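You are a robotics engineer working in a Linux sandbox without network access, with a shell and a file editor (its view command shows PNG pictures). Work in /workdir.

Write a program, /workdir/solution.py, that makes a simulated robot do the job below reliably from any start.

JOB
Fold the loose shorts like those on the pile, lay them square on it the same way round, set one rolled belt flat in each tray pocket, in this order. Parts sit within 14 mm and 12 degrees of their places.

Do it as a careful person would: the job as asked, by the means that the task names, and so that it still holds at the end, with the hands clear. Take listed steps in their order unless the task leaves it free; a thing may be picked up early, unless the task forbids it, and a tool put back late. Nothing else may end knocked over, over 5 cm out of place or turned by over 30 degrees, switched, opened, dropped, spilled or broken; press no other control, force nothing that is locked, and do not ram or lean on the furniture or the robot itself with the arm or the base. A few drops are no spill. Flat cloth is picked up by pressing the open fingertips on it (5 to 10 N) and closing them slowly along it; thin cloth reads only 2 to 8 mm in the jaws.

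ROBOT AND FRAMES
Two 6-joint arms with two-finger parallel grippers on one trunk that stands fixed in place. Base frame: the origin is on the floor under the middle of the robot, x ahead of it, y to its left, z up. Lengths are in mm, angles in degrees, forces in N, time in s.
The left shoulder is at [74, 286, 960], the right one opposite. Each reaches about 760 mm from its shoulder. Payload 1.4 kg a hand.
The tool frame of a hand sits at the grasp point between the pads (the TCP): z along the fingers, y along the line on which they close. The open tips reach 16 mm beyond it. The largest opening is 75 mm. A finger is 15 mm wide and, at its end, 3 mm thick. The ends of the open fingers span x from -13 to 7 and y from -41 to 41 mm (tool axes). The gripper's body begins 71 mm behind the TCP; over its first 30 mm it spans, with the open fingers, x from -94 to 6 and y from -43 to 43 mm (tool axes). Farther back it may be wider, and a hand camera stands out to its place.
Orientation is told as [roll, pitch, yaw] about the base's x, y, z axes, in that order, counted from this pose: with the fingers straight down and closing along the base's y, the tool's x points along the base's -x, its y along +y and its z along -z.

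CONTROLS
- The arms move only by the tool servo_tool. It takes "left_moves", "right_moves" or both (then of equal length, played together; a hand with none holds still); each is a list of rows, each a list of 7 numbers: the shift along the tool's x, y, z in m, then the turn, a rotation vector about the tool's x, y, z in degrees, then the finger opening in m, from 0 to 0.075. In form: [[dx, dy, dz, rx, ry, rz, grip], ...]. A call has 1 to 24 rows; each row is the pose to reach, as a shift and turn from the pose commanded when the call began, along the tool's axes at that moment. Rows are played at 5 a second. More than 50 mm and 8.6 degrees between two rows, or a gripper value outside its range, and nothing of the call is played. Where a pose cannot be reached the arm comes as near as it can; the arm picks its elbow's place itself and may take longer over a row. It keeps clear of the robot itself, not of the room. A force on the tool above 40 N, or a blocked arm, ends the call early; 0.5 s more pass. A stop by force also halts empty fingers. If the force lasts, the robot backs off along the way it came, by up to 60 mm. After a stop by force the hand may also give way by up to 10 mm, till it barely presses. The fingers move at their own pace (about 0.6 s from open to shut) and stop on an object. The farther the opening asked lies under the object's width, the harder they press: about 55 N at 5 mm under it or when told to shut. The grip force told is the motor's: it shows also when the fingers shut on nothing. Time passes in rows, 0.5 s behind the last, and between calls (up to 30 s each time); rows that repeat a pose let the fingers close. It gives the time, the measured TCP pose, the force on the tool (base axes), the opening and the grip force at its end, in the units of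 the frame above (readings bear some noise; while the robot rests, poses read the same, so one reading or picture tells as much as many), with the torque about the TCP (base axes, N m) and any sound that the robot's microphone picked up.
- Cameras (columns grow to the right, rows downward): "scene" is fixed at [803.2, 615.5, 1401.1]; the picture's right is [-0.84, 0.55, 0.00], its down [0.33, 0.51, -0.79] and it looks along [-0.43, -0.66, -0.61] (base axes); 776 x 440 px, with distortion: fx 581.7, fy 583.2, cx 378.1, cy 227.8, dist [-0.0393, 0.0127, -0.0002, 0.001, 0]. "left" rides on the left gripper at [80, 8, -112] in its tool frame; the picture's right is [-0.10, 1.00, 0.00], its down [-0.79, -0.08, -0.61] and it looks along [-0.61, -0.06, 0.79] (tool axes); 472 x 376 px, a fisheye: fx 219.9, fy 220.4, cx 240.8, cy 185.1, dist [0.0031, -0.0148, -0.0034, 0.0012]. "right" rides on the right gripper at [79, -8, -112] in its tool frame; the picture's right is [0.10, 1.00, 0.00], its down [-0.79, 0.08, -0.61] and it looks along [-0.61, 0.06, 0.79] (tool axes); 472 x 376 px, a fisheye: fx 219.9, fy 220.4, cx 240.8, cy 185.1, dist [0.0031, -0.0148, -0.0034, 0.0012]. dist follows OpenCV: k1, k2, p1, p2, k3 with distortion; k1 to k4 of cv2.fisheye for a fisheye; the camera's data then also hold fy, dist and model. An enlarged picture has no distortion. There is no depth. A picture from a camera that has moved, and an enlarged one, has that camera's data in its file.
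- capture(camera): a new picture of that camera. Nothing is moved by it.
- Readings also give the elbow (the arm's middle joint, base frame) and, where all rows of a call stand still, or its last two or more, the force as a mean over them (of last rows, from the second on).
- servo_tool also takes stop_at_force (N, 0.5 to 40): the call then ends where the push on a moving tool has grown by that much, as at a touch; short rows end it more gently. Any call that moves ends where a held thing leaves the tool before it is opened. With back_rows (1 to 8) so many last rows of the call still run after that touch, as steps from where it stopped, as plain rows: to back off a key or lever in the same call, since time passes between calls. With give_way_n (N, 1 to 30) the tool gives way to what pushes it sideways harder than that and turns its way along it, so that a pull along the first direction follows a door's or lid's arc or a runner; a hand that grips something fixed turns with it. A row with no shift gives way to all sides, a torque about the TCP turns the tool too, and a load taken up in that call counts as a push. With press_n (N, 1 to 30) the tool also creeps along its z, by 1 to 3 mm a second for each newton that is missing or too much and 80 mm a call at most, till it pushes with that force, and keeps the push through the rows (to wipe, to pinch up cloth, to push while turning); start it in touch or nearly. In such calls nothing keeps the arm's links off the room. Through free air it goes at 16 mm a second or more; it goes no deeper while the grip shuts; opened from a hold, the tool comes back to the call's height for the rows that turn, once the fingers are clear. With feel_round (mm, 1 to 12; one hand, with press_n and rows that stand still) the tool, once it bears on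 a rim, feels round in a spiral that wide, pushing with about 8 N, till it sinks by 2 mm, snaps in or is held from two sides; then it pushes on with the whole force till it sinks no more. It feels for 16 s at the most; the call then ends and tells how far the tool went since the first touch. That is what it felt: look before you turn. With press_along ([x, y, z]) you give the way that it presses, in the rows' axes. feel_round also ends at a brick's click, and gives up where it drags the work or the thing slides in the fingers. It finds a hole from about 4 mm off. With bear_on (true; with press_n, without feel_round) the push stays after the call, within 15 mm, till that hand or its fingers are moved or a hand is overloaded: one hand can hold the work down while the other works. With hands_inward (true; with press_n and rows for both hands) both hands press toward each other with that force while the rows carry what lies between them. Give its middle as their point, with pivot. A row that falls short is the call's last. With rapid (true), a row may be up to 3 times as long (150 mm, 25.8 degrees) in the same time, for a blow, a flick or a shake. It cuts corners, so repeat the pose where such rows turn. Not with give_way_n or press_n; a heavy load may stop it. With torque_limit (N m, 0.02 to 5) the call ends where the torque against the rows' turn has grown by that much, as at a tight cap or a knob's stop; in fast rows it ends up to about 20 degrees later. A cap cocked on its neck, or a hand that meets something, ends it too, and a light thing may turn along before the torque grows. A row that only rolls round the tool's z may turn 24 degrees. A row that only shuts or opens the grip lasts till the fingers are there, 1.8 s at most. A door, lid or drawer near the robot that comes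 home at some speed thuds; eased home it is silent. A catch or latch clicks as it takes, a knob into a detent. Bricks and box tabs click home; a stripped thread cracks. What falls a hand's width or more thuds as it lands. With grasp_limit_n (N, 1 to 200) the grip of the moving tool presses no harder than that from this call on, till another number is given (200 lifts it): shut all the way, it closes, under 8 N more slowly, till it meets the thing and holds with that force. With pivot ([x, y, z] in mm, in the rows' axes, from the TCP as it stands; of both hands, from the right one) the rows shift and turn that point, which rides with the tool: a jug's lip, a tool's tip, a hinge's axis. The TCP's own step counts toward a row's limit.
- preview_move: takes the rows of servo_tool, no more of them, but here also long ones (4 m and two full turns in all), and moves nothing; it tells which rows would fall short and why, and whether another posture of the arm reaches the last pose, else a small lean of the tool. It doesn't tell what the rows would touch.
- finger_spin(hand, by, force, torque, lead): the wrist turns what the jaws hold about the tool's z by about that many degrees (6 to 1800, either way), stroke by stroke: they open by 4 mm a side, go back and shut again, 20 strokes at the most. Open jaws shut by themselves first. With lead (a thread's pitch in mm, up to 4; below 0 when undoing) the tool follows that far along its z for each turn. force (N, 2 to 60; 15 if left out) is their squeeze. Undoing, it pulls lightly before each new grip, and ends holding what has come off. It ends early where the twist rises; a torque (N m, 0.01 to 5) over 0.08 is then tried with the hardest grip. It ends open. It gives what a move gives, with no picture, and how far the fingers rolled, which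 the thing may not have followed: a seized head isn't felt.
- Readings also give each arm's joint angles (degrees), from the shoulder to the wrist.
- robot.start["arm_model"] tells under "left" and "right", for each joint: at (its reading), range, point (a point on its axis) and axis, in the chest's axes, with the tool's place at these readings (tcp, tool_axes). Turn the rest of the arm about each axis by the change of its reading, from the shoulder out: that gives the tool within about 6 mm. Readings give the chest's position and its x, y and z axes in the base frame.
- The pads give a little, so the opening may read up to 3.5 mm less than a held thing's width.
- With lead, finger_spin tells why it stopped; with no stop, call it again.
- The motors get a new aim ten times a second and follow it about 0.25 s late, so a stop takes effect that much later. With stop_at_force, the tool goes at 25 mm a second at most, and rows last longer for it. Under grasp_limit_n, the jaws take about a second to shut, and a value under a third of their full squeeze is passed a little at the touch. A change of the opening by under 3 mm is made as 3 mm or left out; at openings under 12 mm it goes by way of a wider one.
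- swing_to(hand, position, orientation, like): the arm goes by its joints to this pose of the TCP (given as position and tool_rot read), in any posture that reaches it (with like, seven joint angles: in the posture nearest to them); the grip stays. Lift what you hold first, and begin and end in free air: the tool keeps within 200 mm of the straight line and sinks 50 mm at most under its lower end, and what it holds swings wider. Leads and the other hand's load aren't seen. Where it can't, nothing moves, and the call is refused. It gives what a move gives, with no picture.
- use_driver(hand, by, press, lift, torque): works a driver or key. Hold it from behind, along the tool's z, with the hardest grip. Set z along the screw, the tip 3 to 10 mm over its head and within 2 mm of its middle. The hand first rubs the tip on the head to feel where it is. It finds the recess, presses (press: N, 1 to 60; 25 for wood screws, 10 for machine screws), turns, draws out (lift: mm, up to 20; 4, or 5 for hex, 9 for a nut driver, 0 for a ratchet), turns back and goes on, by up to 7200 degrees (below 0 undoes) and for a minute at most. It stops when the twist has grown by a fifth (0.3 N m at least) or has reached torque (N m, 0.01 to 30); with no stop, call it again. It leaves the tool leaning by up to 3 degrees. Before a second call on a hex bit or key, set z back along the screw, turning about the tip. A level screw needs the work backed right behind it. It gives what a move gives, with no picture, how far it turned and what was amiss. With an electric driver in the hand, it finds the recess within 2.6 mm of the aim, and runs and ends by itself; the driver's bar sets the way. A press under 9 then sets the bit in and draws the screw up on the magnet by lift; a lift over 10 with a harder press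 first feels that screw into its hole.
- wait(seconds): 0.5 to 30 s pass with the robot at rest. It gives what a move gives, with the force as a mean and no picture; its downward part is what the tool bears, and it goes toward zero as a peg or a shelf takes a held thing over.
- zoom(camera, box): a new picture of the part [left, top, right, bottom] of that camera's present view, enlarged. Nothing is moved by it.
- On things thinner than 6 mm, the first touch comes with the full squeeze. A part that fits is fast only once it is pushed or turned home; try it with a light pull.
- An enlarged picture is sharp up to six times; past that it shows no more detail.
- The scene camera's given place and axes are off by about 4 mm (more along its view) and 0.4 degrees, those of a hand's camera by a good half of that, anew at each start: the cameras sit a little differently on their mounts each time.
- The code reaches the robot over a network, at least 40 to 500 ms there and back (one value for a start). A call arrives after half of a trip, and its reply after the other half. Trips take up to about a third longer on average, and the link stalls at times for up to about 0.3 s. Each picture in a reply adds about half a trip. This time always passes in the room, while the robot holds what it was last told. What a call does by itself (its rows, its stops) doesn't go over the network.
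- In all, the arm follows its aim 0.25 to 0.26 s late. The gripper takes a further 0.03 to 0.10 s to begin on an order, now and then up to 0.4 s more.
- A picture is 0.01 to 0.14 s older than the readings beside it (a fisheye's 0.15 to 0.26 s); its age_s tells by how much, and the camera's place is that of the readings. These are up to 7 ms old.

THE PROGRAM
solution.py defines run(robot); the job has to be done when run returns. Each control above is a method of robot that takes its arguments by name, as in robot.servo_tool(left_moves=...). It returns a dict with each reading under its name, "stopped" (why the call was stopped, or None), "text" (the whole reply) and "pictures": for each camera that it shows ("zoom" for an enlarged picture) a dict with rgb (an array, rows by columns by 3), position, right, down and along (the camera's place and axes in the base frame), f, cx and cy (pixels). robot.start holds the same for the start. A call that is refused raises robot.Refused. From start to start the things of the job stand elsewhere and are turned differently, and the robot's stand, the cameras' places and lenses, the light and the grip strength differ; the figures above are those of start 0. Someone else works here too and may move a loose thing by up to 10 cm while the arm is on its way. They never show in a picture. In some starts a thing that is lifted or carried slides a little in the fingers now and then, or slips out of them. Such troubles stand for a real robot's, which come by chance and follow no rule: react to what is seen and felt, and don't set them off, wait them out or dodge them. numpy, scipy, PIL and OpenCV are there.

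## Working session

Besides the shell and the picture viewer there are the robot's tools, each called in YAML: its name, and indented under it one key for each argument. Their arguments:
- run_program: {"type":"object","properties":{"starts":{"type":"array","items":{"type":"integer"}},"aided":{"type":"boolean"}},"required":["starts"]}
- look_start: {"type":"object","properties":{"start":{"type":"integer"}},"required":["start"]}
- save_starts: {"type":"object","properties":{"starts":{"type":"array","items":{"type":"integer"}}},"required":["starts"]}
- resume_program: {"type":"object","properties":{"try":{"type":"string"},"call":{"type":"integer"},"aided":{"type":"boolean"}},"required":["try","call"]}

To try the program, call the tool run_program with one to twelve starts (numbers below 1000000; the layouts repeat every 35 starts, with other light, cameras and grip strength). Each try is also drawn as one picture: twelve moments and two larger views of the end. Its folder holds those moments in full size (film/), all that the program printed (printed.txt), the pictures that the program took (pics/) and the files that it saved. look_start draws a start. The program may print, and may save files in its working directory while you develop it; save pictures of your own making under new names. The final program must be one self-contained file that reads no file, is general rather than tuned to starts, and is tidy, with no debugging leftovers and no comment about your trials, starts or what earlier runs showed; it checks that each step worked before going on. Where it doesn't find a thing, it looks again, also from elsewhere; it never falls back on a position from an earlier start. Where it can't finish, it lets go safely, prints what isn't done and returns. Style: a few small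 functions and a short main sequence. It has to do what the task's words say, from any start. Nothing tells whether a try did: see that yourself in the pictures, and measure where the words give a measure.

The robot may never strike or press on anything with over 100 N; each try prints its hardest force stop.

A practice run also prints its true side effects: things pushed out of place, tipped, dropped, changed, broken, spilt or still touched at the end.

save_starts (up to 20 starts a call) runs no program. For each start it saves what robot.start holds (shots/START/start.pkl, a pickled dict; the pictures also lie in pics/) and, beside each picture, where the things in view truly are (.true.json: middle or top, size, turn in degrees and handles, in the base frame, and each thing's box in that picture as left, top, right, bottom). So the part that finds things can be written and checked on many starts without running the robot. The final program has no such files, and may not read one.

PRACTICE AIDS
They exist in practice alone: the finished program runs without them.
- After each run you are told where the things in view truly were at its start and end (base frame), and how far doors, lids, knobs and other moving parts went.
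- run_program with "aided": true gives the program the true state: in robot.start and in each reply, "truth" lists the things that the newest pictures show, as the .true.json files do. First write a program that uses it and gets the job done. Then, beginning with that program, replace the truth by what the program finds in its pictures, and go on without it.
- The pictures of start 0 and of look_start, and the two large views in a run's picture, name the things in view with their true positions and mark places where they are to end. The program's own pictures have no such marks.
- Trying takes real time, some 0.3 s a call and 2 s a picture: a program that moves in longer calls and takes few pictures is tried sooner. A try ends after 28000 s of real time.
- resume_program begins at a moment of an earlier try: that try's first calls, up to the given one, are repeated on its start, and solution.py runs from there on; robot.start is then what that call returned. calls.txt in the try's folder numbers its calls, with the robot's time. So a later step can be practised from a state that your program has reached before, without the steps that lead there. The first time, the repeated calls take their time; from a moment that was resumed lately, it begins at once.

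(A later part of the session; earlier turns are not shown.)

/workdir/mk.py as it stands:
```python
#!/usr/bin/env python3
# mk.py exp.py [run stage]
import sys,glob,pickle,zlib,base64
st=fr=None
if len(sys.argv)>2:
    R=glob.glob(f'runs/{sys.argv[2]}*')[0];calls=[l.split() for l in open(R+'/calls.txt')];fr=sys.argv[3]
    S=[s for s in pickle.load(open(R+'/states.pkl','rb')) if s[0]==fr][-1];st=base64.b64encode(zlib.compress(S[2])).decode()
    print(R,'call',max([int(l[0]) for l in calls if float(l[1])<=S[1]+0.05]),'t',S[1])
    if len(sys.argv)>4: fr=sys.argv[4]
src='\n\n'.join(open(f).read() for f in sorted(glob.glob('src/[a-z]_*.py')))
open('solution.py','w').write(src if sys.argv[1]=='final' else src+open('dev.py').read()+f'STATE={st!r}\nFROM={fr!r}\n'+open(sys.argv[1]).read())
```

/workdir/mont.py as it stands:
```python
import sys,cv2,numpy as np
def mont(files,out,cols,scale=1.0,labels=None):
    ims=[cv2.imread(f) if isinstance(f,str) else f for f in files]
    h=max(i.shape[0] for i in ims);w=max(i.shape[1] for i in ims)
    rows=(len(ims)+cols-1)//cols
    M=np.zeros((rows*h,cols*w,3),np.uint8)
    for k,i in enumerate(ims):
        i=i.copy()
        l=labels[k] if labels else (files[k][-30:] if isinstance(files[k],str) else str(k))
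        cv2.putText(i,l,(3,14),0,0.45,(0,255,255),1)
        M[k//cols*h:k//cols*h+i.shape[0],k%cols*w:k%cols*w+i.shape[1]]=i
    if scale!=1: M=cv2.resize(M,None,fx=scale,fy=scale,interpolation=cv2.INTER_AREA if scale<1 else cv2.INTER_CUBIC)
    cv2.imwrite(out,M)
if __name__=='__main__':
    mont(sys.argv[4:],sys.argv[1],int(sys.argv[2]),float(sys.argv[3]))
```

View /workdir/v/a.png

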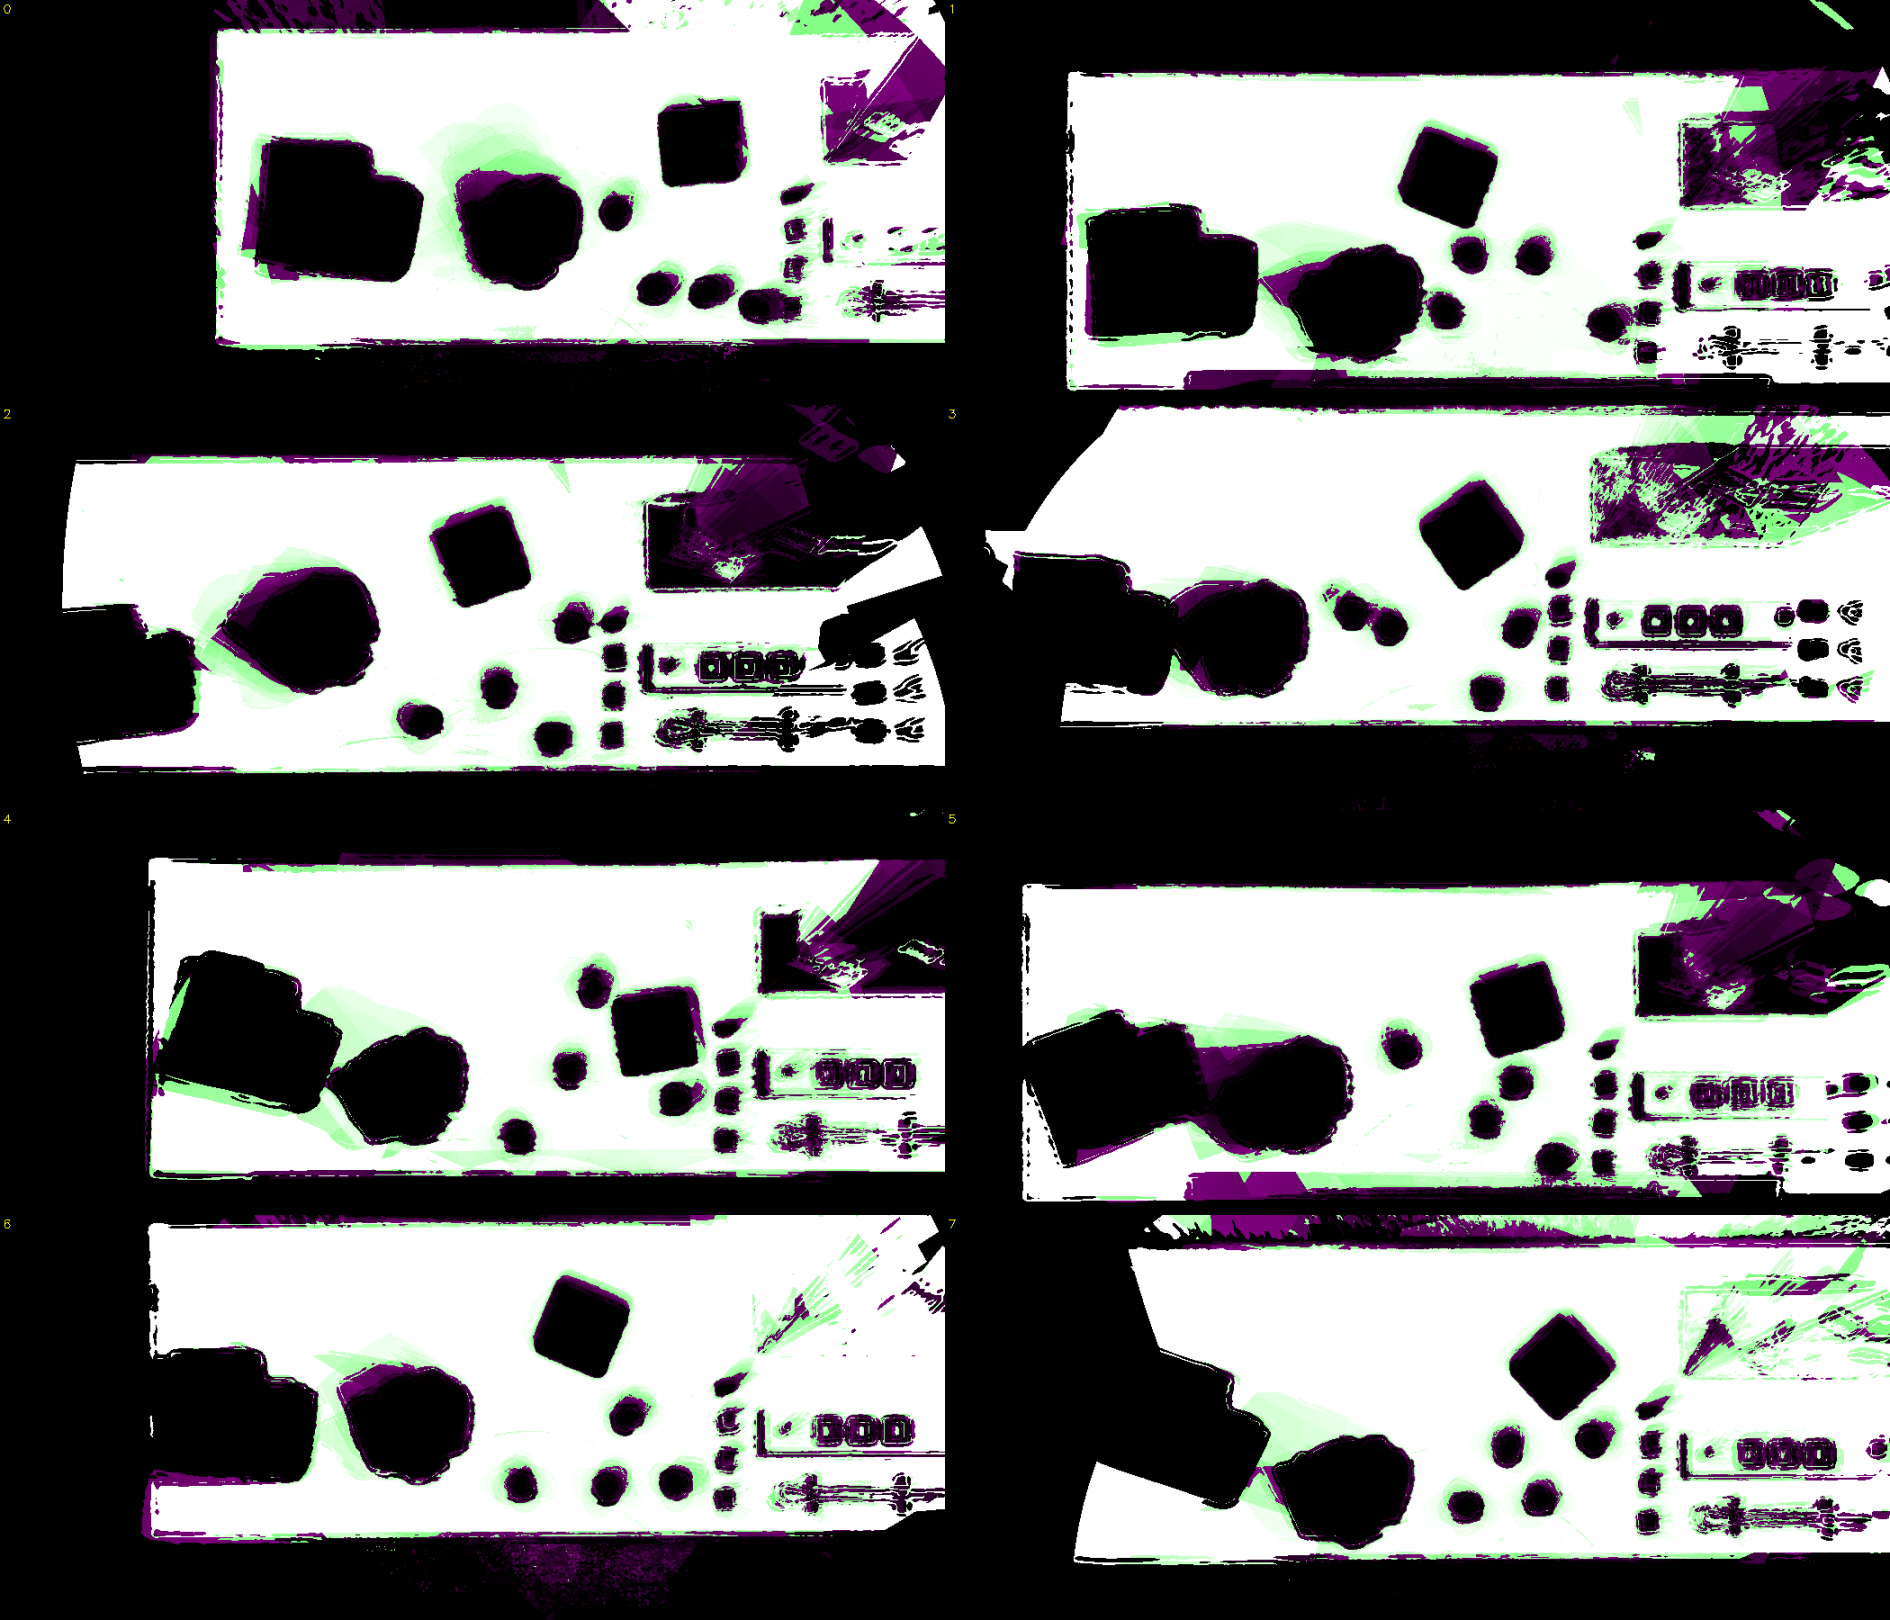

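```bash
cd /workdir; ls; wc -l src/*.py dev.py mk.py off.py lib1.py; cat src/a_core.py
```

```text
__pycache__
an1.py
an2.py
an3.py
an4.py
an5.py
cam.py
design.py
dev.py
e1.py
e10.py
e11.py
e12.py
e13.py
e14.py
e15.py
e16.py
e17.py
e18.py
e19.py
e2.py
e20.py
e21.py
e22.py
e23.py
e24.py
e25.py
e26.py
e27.py
e28.py
e29.py
e3.py
e30.py
e31.py
e32.py
e33.py
e34.py
e35.py
e36.py
e37.py
e38.py
e39.py
e4.py
e40.py
e5.py
e6.py
e7.py
e8.py
e9.py
kin.py
lay.py
lib0.py
lib1.py
mk.py
mk.sh
mkposes.py
mont.py
off.py
or.py
or2.py
pics
reach.py
runs
sh.sh
shots
solution.py
src
start0
t1.py
t2.py
t3.py
t4.py
t5.py
t6.py
t7.py
t8.py
tr.py
v
vw.py
x1.py
  381 src/a_core.py
  208 src/b_things.py
   41 dev.py
   11 mk.py
   33 off.py
  266 lib1.py
  940 total
"""Fold the shorts, lay them on the pile, then set one belt in each tray pocket.

Lengths are in mm, angles in degrees and forces in N, all in the base frame.
"""
import cv2
import numpy as np
from scipy.optimize import least_squares
from scipy.spatial.transform import Rotation

TABLE = 740.0
UP = np.array([0.0, 0.0, 1.0])
DOWN = np.diag([-1.0, 1.0, -1.0])
TIP = 16.0  # from the TCP to the fingertips


class Trouble(Exception):
    """A step that could not be done."""


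# ---------------------------------------------------------------- geometry

def turn(axis, angle):
    return Rotation.from_euler(axis, angle, degrees=True).as_matrix()


def spin(vector):
    return Rotation.from_rotvec(vector, degrees=True).as_matrix()


def twist(matrix):
    return Rotation.from_matrix(matrix).as_rotvec(degrees=True)


def frame(position, rotation):
    return np.vstack([np.c_[rotation, position], [0, 0, 0, 1]])


def way(heading):
    """The level unit vector of a heading."""
    return np.array([np.cos(np.radians(heading)), np.sin(np.radians(heading)), 0.0])


def heading_of(vector):
    return np.degrees(np.arctan2(vector[1], vector[0]))


def wrap(angle, period=360):
    return (angle + period / 2) % period - period / 2


def at(point, z=TABLE):
    return np.array([point[0], point[1], z], float)


def apart(a, b):
    return np.hypot(a[0] - b[0], a[1] - b[1])


def tool(heading, tilt, roll=0):
    """Fingers down, then tilted forward along the heading and rolled."""
    return turn('z', heading) @ turn('y', -tilt) @ DOWN @ turn('z', roll)


def tips_at(point, rotation):
    """The pose that puts the lowest edge of the shut fingertips at the point."""
    return point - TIP * rotation[:, 2] + 3 * abs(rotation[2, 0]) * UP, rotation


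# ---------------------------------------------------------------- arms

class Arm:
    """Kinematics of one arm, with the errors of its readings."""
    STIFFNESS = np.radians([80, 80, 80, 10, 10, 10])  # N m per degree
    MARGINS = np.array([[3, 3, 25, 4, 8, 3], [-3, -3, -6, -4, -8, -3]]).T

    def __init__(self, model, chest):
        used = [i for i, (low, high) in enumerate(model['range']) if high > low]
        self.used, self.zero = used, np.array(model['at'])[used]
        self.limits = np.array(model['range'])[used] + self.MARGINS
        self.points = np.array(model['point'])[used] + chest
        self.axes = np.array(model['axis'])[used]
        self.axes /= np.linalg.norm(self.axes, axis=1)[:, None]
        self.screws = np.zeros((6, 4, 4))
        self.screws[:, :3, :3] = np.cross(np.eye(3), self.axes[:, None])
        self.screws[:, :3, 3] = np.cross(self.points, self.axes)
        self.tool = frame(np.add(model['tcp'], chest), spin(twist(np.transpose(model['tool_axes']))))
        self.base = self.points[0]
        self.errors = np.zeros(15)  # joint offsets, joint sag per N m, shift of the whole arm

    def forward(self, q):
        """Tool frame, joint axes and points on them, for one or many postures."""
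        a = np.radians(q - self.zero)[..., None, None]
        links = np.eye(4) + np.sin(a) * self.screws + (1 - np.cos(a)) * (self.screws @ self.screws)
        for i in range(1, 6):
            links[..., i, :, :] = links[..., i - 1, :, :] @ links[..., i, :, :]
        axes = (links[..., :3, :3] @ self.axes[..., None])[..., 0]
        points = (links[..., :3, :3] @ self.points[..., None])[..., 0] + links[..., :3, 3]
        return links[..., 5, :, :] @ self.tool, axes, points

    def weight_torques(self, q):
        pose, axes, points = self.forward(q)
        joints = np.moveaxis(points, -2, 0)
        masses = [(2, (joints[1] + joints[2]) / 2, 1.3), (3, (joints[2] + joints[3]) / 2, 1.0),
                  (4, joints[4], 0.45), (6, (pose @ [6, 0, -110, 1])[..., :3], 0.86)]
        return sum((np.arange(6) < carriers) * -9.81e-3 * kg
                   * np.cross(axes, middle[..., None, :] - points)[..., 2]
                   for carriers, middle, kg in masses)

    def play(self, q):
        """How far the joints truly lie from their readings."""
        return self.errors[:6] + self.errors[6:12] * self.weight_torques(q)

    def correction(self, q):
        """The transform from poses as read to true poses."""
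        change = self.forward(q + self.play(q))[0] @ np.linalg.inv(self.forward(q)[0])
        return frame(self.errors[12:], np.eye(3)) @ change

    def solve(self, position, rotation, q):
        """True joint angles at the position, turned as near to the rotation as the limits allow."""
        low, high = (self.limits + self.play(q)[:, None]).T
        q, position = np.clip(q, low, high), position - self.errors[12:]
        for _ in range(60):
            pose, axes, points = self.forward(q)
            miss = np.r_[position - pose[:3, 3], 25 * np.radians(twist(rotation @ pose[:3, :3].T))]
            jacobian = np.r_[np.cross(axes, pose[:3, 3] - points).T, 25 * axes.T]
            free = np.ones(6, bool)
            for _ in range(3):
                part = jacobian * free
                step = np.degrees(np.linalg.solve(part.T @ part + 20 * np.eye(6), part.T @ miss))
                free &= ~((q <= low) & (step < 0) | (q >= high) & (step > 0))
            q, before = np.clip(q + step / max(1, abs(step).max() / 10), low, high), q
            if abs(q - before).max() < 0.05:
                break
        return q

    def command(self, q, push):
        """The pose to order so that the arm stands at q and pushes down with that force."""
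        pose, axes, points = self.forward(q)
        lever = (pose @ [0, 0, TIP, 1])[:3] - points
        bend = -push * np.cross(axes, lever)[:, 2] / 1000 / self.STIFFNESS
        return self.forward(q - self.play(q) + bend)[0]

    def bearing(self, point):
        return heading_of(point[:2] - self.base[:2])

    def radius(self, point):
        return apart(point, self.base)

    def posture(self, position, rotation):
        facing = self.bearing(position) * self.axes[0, 2]
        return self.solve(position, rotation, np.array([facing, 30, 70, 40, 90, 0]))

    def shortfall(self, position, rotation):
        """How far a pose is out of reach, in mm plus degrees."""
        pose = self.forward(self.posture(position, rotation))[0]
        return (np.linalg.norm(pose[:3, 3] + self.errors[12:] - position)
                + np.linalg.norm(twist(rotation @ pose[:3, :3].T)))

    def tilt_for(self, point, least=10):
        """The outward tilt of the fingers that reaches a point on the table."""
        return max(least, np.interp(self.radius(point), [330, 450, 510, 570, 630, 690, 730], [-20, 0, 12, 25, 38, 52, 62]))


class Hand(Arm):
    """An arm with what it has been told."""

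    def __init__(self, name, start):
        super().__init__(start['arm_model'][name], np.array(start['chest position']))
        self.name, self.side = name, 1 if name == 'left' else -1
        self.trim, self.load, self.grip = np.zeros(3), 0.0, 75.0
        self.read(start)
        self.restart()

    def read(self, reply):
        self.q = np.array(reply[self.name + '_joint angles'])[self.used]
        rotation = turn('xyz', reply[self.name + '_tool_rot']) @ DOWN
        self.reading = frame(reply[self.name + '_position'], rotation)
        self.width = reply[self.name + '_gripper_width']

    def pose(self):
        pose = self.correction(self.q) @ self.reading
        return pose[:3, 3], pose[:3, :3]

    def restart(self):
        """Plan on from where the hand stands."""
        self.goal, self.push, self.trim = self.pose(), 0.0, np.zeros(3)
        self.ordered = self.forward(self.q)[0]

    def rows(self, path):
        """servo_tool rows for a list of (position, rotation, opening, push)."""
        q, start, rows = self.q, self.ordered, []
        for position, rotation, grip, push in path:
            q = self.solve(position + self.trim, rotation, q)
            step = np.linalg.inv(self.ordered) @ self.command(q, push)
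            shift, roll = step[:3, 3], twist(step[:3, :3])
            share = 1 / max(1, np.linalg.norm(shift) / 49.5, np.linalg.norm(roll) / 8.5)
            self.ordered = self.ordered @ frame(shift * share, spin(roll * share))
            row = np.linalg.inv(start) @ self.ordered
            rows.append([*(row[:3, 3] / 1000).tolist(), *twist(row[:3, :3]).tolist(), float(grip) / 1000])
            self.goal, self.grip, self.push = (position, rotation), grip, push
        return rows


def between(a, b, share):
    """A path point part of the way from a to b."""
    rotation = a[1] @ spin(twist(a[1].T @ b[1]) * share)
    return (a[0] + (b[0] - a[0]) * share, rotation, *(np.add(a[2:], np.subtract(b[2:], a[2:]) * share)))


def waypoints(hand, targets, push):
    """Targets are (position, rotation[, opening]); None keeps the value before."""
    points = [(*hand.goal, hand.grip, hand.push)]
    for target in targets if isinstance(targets, list) else [targets]:
        given = (*target, None)[:3]
        points.append((*(old if new is None else np.asarray(new, float)
                         for old, new in zip(points[-1], given)), push - hand.load))
    return points


class Rig:
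    """The robot: two hands and three cameras."""

    def __init__(self, robot):
        self.robot = robot
        self.left, self.right = self.hands = Hand('left', robot.start), Hand('right', robot.start)
        self.mounts = {name: np.zeros(6) for name in ('left', 'right', 'scene')}
        self.scores, self.wood = np.zeros(48), {}

    def call(self, control, **arguments):
        reply = getattr(self.robot, control)(**arguments)
        for hand in self.hands:
            if hand.name + '_position' in reply:
                hand.read(reply)
        return reply

    def move(self, targets, step=44, rows=1, hold=0, push=0, load=None):
        """Take each hand through its targets, in step. Tells whether all rows were played."""
        for hand in targets:
            hand.load = hand.load if load is None else load
        points = [waypoints(hand, targets[hand], push) for hand in targets]
        path = []
        for start, end in zip(zip(*points), list(zip(*points))[1:]):
            count = max(max(np.linalg.norm(b[0] - a[0]) / step, np.linalg.norm(twist(a[1].T @ b[1])) / 7.8)
                        for a, b in zip(start, end))
            count = max(rows, int(np.ceil(count)))
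            path += [[between(a, b, (i + 1) / count) for a, b in zip(start, end)] for i in range(count)]
        path += path[-1:] * hold
        for first in range(0, len(path), 24):
            part = zip(targets, zip(*path[first:first + 24]))
            reply = self.call('servo_tool', **{hand.name + '_moves': hand.rows(own) for hand, own in part})
            if reply['stopped'] or any('out of reach' in key for key in reply):
                for hand in targets:
                    hand.restart()
                return False
        return True

    def settle(self, *hands, within=2.0):
        """Order away what the soft joints leave between the hands and their goals."""
        for _ in range(3):
            misses = [hand.goal[0] - hand.pose()[0] for hand in hands]
            if np.linalg.norm(misses, axis=1).max() < within:
                return
            for hand, miss in zip(hands, misses):
                hand.trim = np.clip(hand.trim + 0.8 * miss, -40, 40)
            self.move({hand: (None, None) for hand in hands}, rows=2)

    def swing(self, hand, q):
        """Go to true joint angles by the joints, which also renews the ordered pose."""
        pose = hand.command(q, 0)
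        like = np.zeros(7)
        like[hand.used] = q
        angles = Rotation.from_matrix(pose[:3, :3] @ DOWN).as_euler('xyz', degrees=True)
        try:
            reply = self.call('swing_to', hand=hand.name, position=pose[:3, 3].tolist(),
                              orientation=angles.tolist(), like=like.tolist())
        except self.robot.Refused:
            return False
        hand.restart()
        if not reply['stopped']:
            goal = hand.forward(q)[0]
            hand.ordered, hand.goal = pose, (goal[:3, 3] + hand.errors[12:], goal[:3, :3])
        return not reply['stopped']

    def rest(self, *hands):
        """Lift the hands and swing them aside, out of each other's way."""
        rises = {hand: (at(hand.goal[0], max(hand.goal[0][2], 930)), None) for hand in hands}
        self.move(rises, load=0)
        for hand in hands:
            heading = 45 if hand is self.left else -25
            pose = at(hand.base + 330 * way(heading), 1080), tool(heading, 25)
            if not self.swing(hand, hand.posture(*pose)):
                self.move({hand: pose})

    def look(self, hand=None, box=None):
        """A picture from a hand's camera, or from the scene camera; enlarged if a box is given."""
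        name = hand.name if hand else 'scene'
        self.call('wait', seconds=0.5)
        reply = self.call('zoom', camera=name, box=box) if box else self.call('capture', camera=name)
        view = View(self, hand, reply['pictures']['zoom' if box else name])
        if name not in self.wood:
            self.wood[name] = view.wood_colour()
        return view


# ---------------------------------------------------------------- pictures

class View:
    """A picture with its camera's corrected place."""

    def __init__(self, rig, hand, picture):
        self.rig, self.hand, self.name = rig, hand, hand.name if hand else 'scene'
        self.rgb, self.dist = picture['rgb'], picture.get('dist')
        self.fisheye = picture.get('model') == 'fisheye'
        self.focus = np.array([picture['f'], picture.get('fy', picture['f'])])
        self.centre = np.array([picture['cx'], picture['cy']])
        self.told = frame(picture['position'], np.transpose([picture[key] for key in ('right', 'down', 'along')]))
        self.q, self.opening = (hand.q, hand.width) if hand else (None, None)
        self.correct()

    def correct(self):
        mount = self.rig.mounts[self.name]
        pose = self.told @ frame(mount[3:], spin(mount[:3]))
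        if self.hand:
            pose = self.hand.correction(self.q) @ pose
        self.eye, self.axes = pose[:3, 3], pose[:3, :3]

    def bend(self, radius):
        """The lens's radial factor."""
        k = np.zeros(4) if self.dist is None else self.dist
        terms = k if self.fisheye else k[:2]
        return 1 + sum(term * radius ** (2 * i + 2) for i, term in enumerate(terms))

    def pixels(self, points):
        local = (np.asarray(points, float) - self.eye) @ self.axes
        side = np.hypot(local[..., 0], local[..., 1]) + 1e-9
        radius = np.arctan2(side, local[..., 2])
        radius = np.minimum(radius, 1.4) if self.fisheye else np.tan(np.minimum(radius, 1.1))
        return local[..., :2] * (radius * self.bend(radius) / side)[..., None] * self.focus + self.centre

    def rays(self, pixels):
        flat = (np.asarray(pixels, float) - self.centre) / self.focus
        radius = seen = np.hypot(flat[..., 0], flat[..., 1]) + 1e-9
        for _ in range(6):
            radius = seen / self.bend(radius)
        angle = radius if self.fisheye else np.arctan(radius)
        local = np.concatenate([flat * (np.sin(angle) / seen)[..., None], np.cos(angle)[..., None]], -1)
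        return local @ self.axes.T

    def on_plane(self, pixels, z=TABLE):
        rays = self.rays(pixels)
        return self.eye + rays * ((z - self.eye[2]) / np.minimum(rays[..., 2:], -0.05))

    def clear(self, pixels):
        """Which pixels lie in the picture and beside the camera's own gripper."""
        u, v = pixels[..., 0], pixels[..., 1]
        height, width = self.rgb.shape[:2]
        inside = (u > 2) & (v > 2) & (u < width - 3) & (v < height - 3)
        if not self.fisheye:
            return inside
        across = abs(u - self.centre[0] + 3 - self.hand.side * 0.1 * (v - 160))
        gap = 0.8 * self.opening
        finger = (v > 142) & (across < gap + np.minimum(16 + 0.8 * (v - 148), 118 - 0.6 * gap))
        opening = (v < 255) & (across < gap - 18)
        return inside & (np.hypot(u - self.centre[0], v - self.centre[1]) < 228) & (~finger | opening)

    def logs(self):
        return np.log(cv2.GaussianBlur(self.rgb.astype(np.float32), (0, 0), 0.6) + 4)

    def wood_colour(self):
        """The colour of the bare table: the brighter part of what is seen in front of the robot."""
        x, y = np.meshgrid(np.arange(330, 800, 8.0), np.arange(-300, 600, 8.0))
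        pixels = self.pixels(np.dstack([x, y, 0 * x + TABLE]))
        u, v = pixels[self.clear(pixels)].astype(int).T
        colours = self.logs()[v, u]
        light = colours.mean(1)
        return np.median(colours[light > np.percentile(light, 85) - 0.25], axis=0)

    def colours(self):
        """Lightness, redness and yellowness, each as a log ratio to the bare table."""
        red, green, blue = np.moveaxis(self.logs() - self.rig.wood[self.name], 2, 0)
        return (red + green + blue) / 3, red - green, green - blue
```

```bash
cd /workdir; cat src/b_things.py; cat dev.py mk.py off.py x1.py t8.py
```

```text
# ---------------------------------------------------------------- belts and tray in pictures

BELT_TOP = TABLE + 36
TRAY_BOX = np.array([[x, y, z] for x in (-75, 75) for y in (-75, 75) for z in (TABLE, TABLE + 22)])
COMPASS = np.array([way(a)[:2] for a in range(0, 360, 10)])


class Grid:
    """A map of part of the table: rows run along x, columns along y."""

    def __init__(self, x_range, y_range, cell):
        self.origin, self.cell = np.array([x_range[0], y_range[0]], float), cell
        self.x, self.y = np.meshgrid(np.arange(*x_range, cell), np.arange(*y_range, cell), indexing='ij')

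    def sample(self, view, z):
        """The view's colours on a level plane, and where it sees that plane."""
        pixels = view.pixels(np.dstack([self.x, self.y, 0 * self.x + z])).astype(np.float32)
        maps = [cv2.remap(plane.astype(np.float32), pixels, None, cv2.INTER_LINEAR) for plane in view.colours()]
        steep = np.hypot(self.x - view.eye[0], self.y - view.eye[1]) < 2.6 * (view.eye[2] - z)
        return (*maps, view.clear(pixels) & steep)

    def points(self, cells):
        """Table coordinates of (column, row) cells."""
        return np.asarray(cells, float)[..., ::-1] * self.cell + self.origin

    def cells(self, points):
        return np.round((np.asarray(points)[..., :2] - self.origin) / self.cell)[..., ::-1].astype(np.int32)

    def fill(self, polygon):
        return cv2.fillPoly(np.zeros(self.x.shape, np.uint8), [self.cells(polygon)], 1) > 0

    def clearance(self, free):
        return cv2.distanceTransform(np.pad(free, 1).astype(np.uint8), cv2.DIST_L2, 5)[1:-1, 1:-1] * self.cell


BENCH = Grid((100, 1000), (-900, 1200), 2.0)


def outlines(mask, least=0):
    found = cv2.findContours(mask.astype(np.uint8), cv2.RETR_EXTERNAL, cv2.CHAIN_APPROX_NONE)[0]
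    return [contour[:, 0] for contour in found if cv2.contourArea(contour) >= least]


def disc(radius):
    x, y = np.ogrid[-int(radius):int(radius) + 1, -int(radius):int(radius) + 1]
    return (np.hypot(x, y) <= radius + 0.3).astype(np.uint8)


def closed(mask, radius):
    return cv2.morphologyEx(mask.astype(np.uint8), cv2.MORPH_CLOSE, disc(radius)) > 0


def opened(mask, radius):
    return cv2.morphologyEx(mask.astype(np.uint8), cv2.MORPH_OPEN, disc(radius)) > 0


def ring_mean(plane, inner, outer):
    x, y = np.ogrid[-outer:outer + 1, -outer:outer + 1]
    ring = ((np.hypot(x, y) >= inner) & (np.hypot(x, y) <= outer)).astype(np.float32)
    return cv2.filter2D(plane.astype(np.float32), -1, ring / ring.sum())


def find_belts(view):
    """The tops of the belts that lie flat: olive rings round a dark hole."""
    light, red, yellow, seen = BENCH.sample(view, BELT_TOP)
    olive = (red < -0.07) & (yellow - red > 0.04) & (light < -0.15) & seen
    hole = ring_mean(light, 6, 10) - ring_mean(light, 0, 3)
    share = ring_mean(olive, 5, 10)
    scores = np.where((share > 0.8) & (ring_mean(olive, 17, 19) < 0.5) & (hole > 0.15), hole + 4 * share, 0)
    tops = []
    while scores.max() > 0:
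        peak = np.unravel_index(scores.argmax(), scores.shape)
        near = tuple(slice(max(0, i - 4), i + 5) for i in peak)
        weights = np.maximum(hole[near] - hole[near].max() / 2, 0)
        tops.append(at([np.average(grid[near], weights=weights) for grid in (BENCH.x, BENCH.y)], BELT_TOP))
        scores[np.hypot(BENCH.x - tops[-1][0], BENCH.y - tops[-1][1]) < 45] = 0
    return tops


def fit_tray(view, outline):
    """Middle and heading of a tray whose silhouette is the outline, or None."""
    level = TRAY_BOX[:, 2].mean()
    seen = view.on_plane(outline, level)[:, :2]
    middle, size, angle = cv2.minAreaRect(seen.astype(np.float32))
    if min(size) < 110 or max(size) > 280:
        return None

    def misses(x):
        rays = TRAY_BOX @ turn('z', x[2]).T * [x[3], x[3], 1] + at(x, 0) - view.eye
        cast = view.eye + rays * (level - view.eye[2]) / rays[:, 2:]
        return (cast[:, :2] @ COMPASS.T).max(0) - (seen @ COMPASS.T).max(0)

    fit = least_squares(misses, [*middle, angle, 1], x_scale=[1, 1, 1, 0.01], loss='soft_l1', max_nfev=15)
    good = abs(fit.x[3] - 1) < 0.18 and np.percentile(abs(fit.fun), 85) < 5
    return (at(fit.x, level), fit.x[2]) if good and 100 < fit.x[0] < 950 else None


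def find_trays(view):
    """The tray as [(middle, heading)] if the picture shows it whole."""
    _, red, yellow = view.colours()
    hulls = [cv2.convexHull(outline)[:, 0] for outline in outlines(closed((red > 0.2) & (yellow > -0.05), 2), 200)]
    fits = [fit_tray(view, hull) for hull in hulls if view.clear(hull).all() and view.rays(hull)[:, 2].max() < -0.3]
    return [fit for fit in fits if fit]


def gather(points, radius):
    """Middles of the clusters of points, the fullest first."""
    points, middles = np.array(points).reshape(-1, 3), []
    while len(points):
        near = np.linalg.norm(points[:, None] - points, axis=2) < radius
        middles.append(np.median(points[near[near.sum(1).argmax()]], axis=0))
        points = points[np.linalg.norm(points - middles[-1], axis=1) > max(radius, 40)]
    return middles


# ---------------------------------------------------------------- calibration

POSTURES = [(-39, -20, 150, -8, 47, -86), (-16, -15, 99, 31, 84, -83), (22, 7, 122, -4, 96, -76),
            (31, 3, 90, 72, 110, -47), (-8, 49, 44, 81, 82, -105), (-27, 29, 76, 79, 87, 7),
            (14, 47, 51, 54, 111, 38), (28, 0, 106, 54, 131, 75), (7, -2, 148, -28, 110, 100),
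            (6, 2, 103, 70, 88, 86), (-41, 13, 78, 58, 42, 53)]
ARM_SPREAD = [0.6, 0.8, 0.8, 2.5, 2.5, 2.5, 0.001, 0.05, 0.05, 0.15, 0.3, 0.3, 2.5, 2, 2.5]
SPREADS = np.array(2 * ARM_SPREAD + 2 * [0.25, 0.25, 0.25, 2, 2, 2] + [0.3, 0.3, 0.3, 4, 4, 6])


def set_errors(rig, scores):
    """Share out the errors, given in units of their spreads. Straight ahead, an arm is read almost truly."""
    rig.scores, values = scores, scores * SPREADS
    for hand, own in zip(rig.hands, values[:30].reshape(2, 15)):
        ahead = np.array([0, 25, 75, 80, 90, 0])
        moved = hand.forward(ahead + own[:6])[0] - hand.forward(ahead)[0]
        hand.errors = np.r_[own[:12], own[12:] - moved[:3, 3]]
    rig.mounts = dict(zip(('left', 'right', 'scene'), values[30:].reshape(3, 6)))


def sightings(views, marks, gate):
    """(view, index of the mark, ray in the camera's axes) for each belt or tray seen near a mark."""
    for view, points in views:
        for point in points:
            index = np.linalg.norm(marks - point, axis=1).argmin()
            if np.linalg.norm(marks[index] - point) < gate:
                ray = (point - view.eye) @ view.axes
                yield view, index, ray / np.linalg.norm(ray)


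def robust_fit(misses, x, weights, scale):
    """Gauss-Newton on rows of misses, heeding outliers less; weights hold x near zero."""
    for _ in range(3):
        miss = misses(x)
        slopes = np.stack([(misses(x + 1e-3 * unit) - miss) / 1e-3 for unit in np.eye(len(x))], -1)
        step = np.zeros(len(x))
        for _ in range(15):
            trust = 1 / (1 + ((miss + slopes @ step) ** 2).sum(1) / scale ** 2)
            normal = np.einsum('n,nki,nkj->ij', trust, slopes, slopes, optimize=True) + np.diag(weights)
            step = -np.linalg.solve(normal, np.einsum('n,nki,nk->i', trust, slopes, miss) + weights * x)
        x = x + step
    return x


def adjust(rig, marks, seen, touches, scale):
    """Fit the errors of the arms and cameras, and the marks, to the sightings and table touches."""
    groups = []
    for hand in (*rig.hands, None):
        own = [(view.told, view.q, index, ray) for view, index, ray in seen if view.hand is hand]
        groups += [(hand, *map(np.array, zip(*own)))] if own else []

    def misses(x):
        set_errors(rig, x[:48])
        places, parts = marks + x[48:].reshape(-1, 2) @ np.eye(2, 3), []
        for hand, told, q, index, rays in groups:
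            mount = rig.mounts[hand.name if hand else 'scene']
            poses = told @ frame(mount[3:], spin(mount[:3]))
            poses = hand.correction(q) @ poses if hand else poses
            local = ((places[index] - poses[:, :3, 3])[:, None] @ poses[:, :3, :3])[:, 0]
            parts.append((local / np.linalg.norm(local, axis=1)[:, None] - rays) / 0.003)
        for hand, q, reading in touches:
            pose = hand.correction(q) @ reading
            parts.append((pose[2, 3] - tips_at(at((0, 0)), pose[:3, :3])[0][2]) / 1.5 * UP)
        return np.vstack(parts)

    loose = np.zeros(2 * len(marks))
    x = robust_fit(misses, np.r_[rig.scores, loose], np.r_[np.ones(48), loose + 1e-5], scale)
    set_errors(rig, x[:48])
    return marks + x[48:].reshape(-1, 2) @ np.eye(2, 3)


def fit_views(rig, views, touches, passes):
    """Adjust in passes of (gate, scale); gives the belts' places and the tray's."""
    for gate, scale in passes:
        belts = [find_belts(view) for view in views]
        trays = [[middle for middle, _ in find_trays(view)] for view in views]
        trusted = 1 if gate > 40 and len(belts[0]) >= 3 else len(views)
        marks = np.array(gather(sum(belts[:trusted], []), gate / 2)[:4] + gather(sum(trays, []), gate)[:1])
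        if len(marks) < 3:
            raise Trouble('the belts and the tray were not found')
        seen = list(sightings(zip(views, map(list.__add__, belts, trays)), marks, gate))
        marks = adjust(rig, marks, seen, touches, scale)
        for view in views:
            view.correct()
    return list(marks[:-1]), marks[-1]


def tour(rig, hand, middle):
    """Pictures of the things from many postures of one arm."""
    facing = np.clip(hand.bearing(middle), -50, 50) * hand.axes[0, 2]
    views = [rig.look(hand) for posture in POSTURES if rig.swing(hand, np.add(posture, [facing, 0, 0, 0, 0, 0]))]
    rig.rest(hand)
    return views


# ======== development wrapper
import pickle,time,traceback
np.set_printoptions(precision=1,suppress=True,linewidth=200)
LOG=[];STATES=[];NOW={'t':0};T0=time.time()
_call,_look=Rig.call,Rig.look
def call(s,control,**a):
    r=_call(s,control,**a);NOW['t']=r.get('time_s',NOW['t']);NOW['r']=r
    ex=[l[:170] for l in r['text'].split('\n') if l and not l.startswith(('left_','right_','chest','time_s','left joints','right joints','truth','stops so far'))] if control in('servo_tool','swing_to') else []
    if ex or r.get('stopped'): print('   !!',NOW['t'],control,r.get('stopped'),ex)
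    return r
def look(s,hand=None,box=None):
    v=_look(s,hand,box);r=NOW['r'];pic=dict(r['pictures']['zoom' if box else v.name])
    import sys;f=sys._getframe(1);tag=f.f_code.co_name+'<'+f.f_back.f_code.co_name
    e=dict(pic=pic,cam=v.name,q=v.q,opening=v.opening,truth=r.get('truth'),t=NOW['t'],tag=tag,cal=(s.left.errors,s.right.errors,s.mounts,s.wood),pose={h.name:h.pose() for h in s.hands})
    pic['rgb']=cv2.imencode('.png',pic['rgb'])[1]
    LOG.append(e);open('log.pkl','ab').write(pickle.dumps(e));v.truth=r.get('truth');v.index=len(LOG)-1
    return v
Rig.call,Rig.look=call,look
def say(rig,tag,*hs):
    for h in hs or rig.hands:
        p,R=h.pose();print(f"{tag} t={NOW['t']} {h.name[0]} p={p} e={p-h.goal[0]} re={twist(R@h.goal[1].T)} w={h.width} q={h.q.astype(int)}")
def mark(rig,world,name):
    st=dict(hands=[h.__dict__ for h in rig.hands],mounts=rig.mounts,wood=rig.wood,world=world.__dict__)
    STATES.append((name,NOW['t'],pickle.dumps(st)));pickle.dump(STATES,open('states.pkl','wb'));print('==',name,'t',NOW['t'],'real',int(time.time()-T0))
def restore(robot):
    import zlib,base64
    st=pickle.loads(zlib.decompress(base64.b64decode(STATE)));rig=Rig.__new__(Rig);rig.robot=robot;rig.mounts=st['mounts'];rig.wood=st['wood']
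    rig.left,rig.right=rig.hands=tuple(Hand.__new__(Hand) for _ in 'lr')
    for h,d in zip(rig.hands,st['hands']): h.__dict__=d
    world=World();world.__dict__.update(st['world']);return rig,world
def steps(robot,*fs):
    rig,world=restore(robot) if STATE else (Rig(robot),World())
    names=[f.__name__ for f in fs]
    try:
        for f in fs[names.index(FROM) if FROM in names else 0:]:
            mark(rig,world,f.__name__);f(rig,world)
        mark(rig,world,'end')
    except Exception: print(traceback.format_exc()[-700:])
    rig.look()
#!/usr/bin/env python3
# mk.py exp.py [run stage]
import sys,glob,pickle,zlib,base64
st=fr=None
if len(sys.argv)>2:
    R=glob.glob(f'runs/{sys.argv[2]}*')[0];calls=[l.split() for l in open(R+'/calls.txt')];fr=sys.argv[3]
    S=[s for s in pickle.load(open(R+'/states.pkl','rb')) if s[0]==fr][-1];st=base64.b64encode(zlib.compress(S[2])).decode()
    print(R,'call',max([int(l[0]) for l in calls if float(l[1])<=S[1]+0.05]),'t',S[1])
    if len(sys.argv)>4: fr=sys.argv[4]
src='\n\n'.join(open(f).read() for f in sorted(glob.glob('src/[a-z]_*.py')))
open('solution.py','w').write(src if sys.argv[1]=='final' else src+open('dev.py').read()+f'STATE={st!r}\nFROM={fr!r}\n'+open(sys.argv[1]).read())
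# offline helpers
import glob,pickle,json,sys,numpy as np,cv2
from mont import mont
np.set_printoptions(precision=2,suppress=True,linewidth=200)
exec(''.join(open(f).read()+'\n\n' for f in sorted(glob.glob('/workdir/src/[a-y]_*.py'))))
class Fake:
    class Refused(Exception): pass
    def __init__(s,start): s.start=start
def start(s):
    d=pickle.load(open(f'/workdir/shots/{s}/start.pkl','rb'));rig=Rig(Fake(d));V={}
    for h in (rig.left,rig.right,None):
        n=h.name if h else 'scene';V[n]=View(rig,h,d['pictures'][n]);rig.wood[n]=V[n].wood_colour()
    return rig,V
def entries(R):
    L=[];f=open(R+'/log.pkl','rb')
    while True:
        try: L.append(pickle.load(f))
        except Exception: return L
def replay(run,s,raw=False):
    R=glob.glob(f'/workdir/runs/{run}*_start{s}')[0];L=entries(R)
    d=pickle.load(open(f'/workdir/shots/{s%35}/start.pkl','rb'));rig=Rig(Fake(d));V=[]
    try:
        st=pickle.loads(pickle.load(open(R+'/states.pkl','rb'))[0][2])
        for h,dd in zip(rig.hands,st['hands']): h.__dict__.update(dd)
    except Exception as e: print(e)
    for e in L:
        h={'left':rig.left,'right':rig.right,'scene':None}[e['cam']];e['pic']['rgb']=cv2.imdecode(e['pic']['rgb'],1)
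        if not raw: rig.left.errors,rig.right.errors,rig.mounts,_=e['cal']
        rig.wood=e['cal'][3]
        if h: h.q,h.width=e['q'],e['opening']
        v=View(rig,h,e['pic']);v.truth=e['truth'];v.e=e;V.append(v)
    return rig,V
def truths(V,name): return np.array(list({tuple(t['centre']) for v in V for t in v.truth or [] if t['name']==name}))
class World: pass
def cal(rig,world):
    rig.move({h:(None,None,0) for h in rig.hands});rig.rest(*rig.hands)
    views=[rig.look()]
    P=find_belts(views[0])+[f[0] for f in find_trays(views[0])];print(np.array(P));mid=np.mean(P,0)
    for h in (rig.right,rig.left):
        views+=tour(rig,h,mid)
    t=time.time();b,tr=fit_views(rig,views,[],[(70,8),(24,3),(14,1.5)]);print(np.array(b),tr,time.time()-t)
    np.set_printoptions(precision=2);print(rig.left.errors,rig.right.errors,rig.mounts,sep='\n');np.set_printoptions(precision=1)
    h=rig.right
    for y in (mid[1]-200,mid[1]-450):
        p=np.array([400,y,1080]);rig.move({h:(p,tool(h.bearing(p),0))});rig.look(h)
    rig.rest(h);h=rig.left
    for y in (mid[1]+350,mid[1]+750):
        p=at(h.base+400*way(h.bearing(np.array([450,y]))),1080);rig.move({h:(p,tool(h.bearing(p),15))});rig.look(h)
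    say(rig,'end')
    pose=h.goal;print(rig.robot.preview_move(left_moves=[[0,0,0.01,0,0,0,0.0],[0,0,0.6,0,0,0,0.0]])['text'])
def run(robot): steps(robot,cal)
from off import *
def bare_table(views):
    votes,looks=np.zeros((2,*BENCH.x.shape))
    for view in views:
        light,red,yellow,seen=BENCH.sample(view,TABLE+2)
        weight=seen/np.hypot(np.hypot(BENCH.x-view.eye[0],BENCH.y-view.eye[1]),view.eye[2]-TABLE)**3*(1 if view.hand else 8)
        even=abs(cv2.GaussianBlur(light,(0,0),1)-cv2.GaussianBlur(light,(0,0),3))<0.035
        votes+=weight*((abs(red)<0.09)&(abs(yellow)<0.13)&(light>-0.6)&even);looks+=weight
    return votes/np.maximum(looks,1e-12)
ims=[]
for s in (5,2,14,30,26,18,12,20):
    rig,V=replay('058',s,raw=True);fit_views(rig,V[:23],[],[(70,8),(14,1.5)])
    for v in V: v.correct()
    pickle.dump(rig.scores,open(f'v/sc{s}.pkl','wb'))
    m=bare_table(V[:23]);im=np.dstack([m*255,(m>.5)*255,m*255]).astype(np.uint8)[::-1,::-1];ims.append(im)
mont(ims,'v/a.png',2,.9)
```

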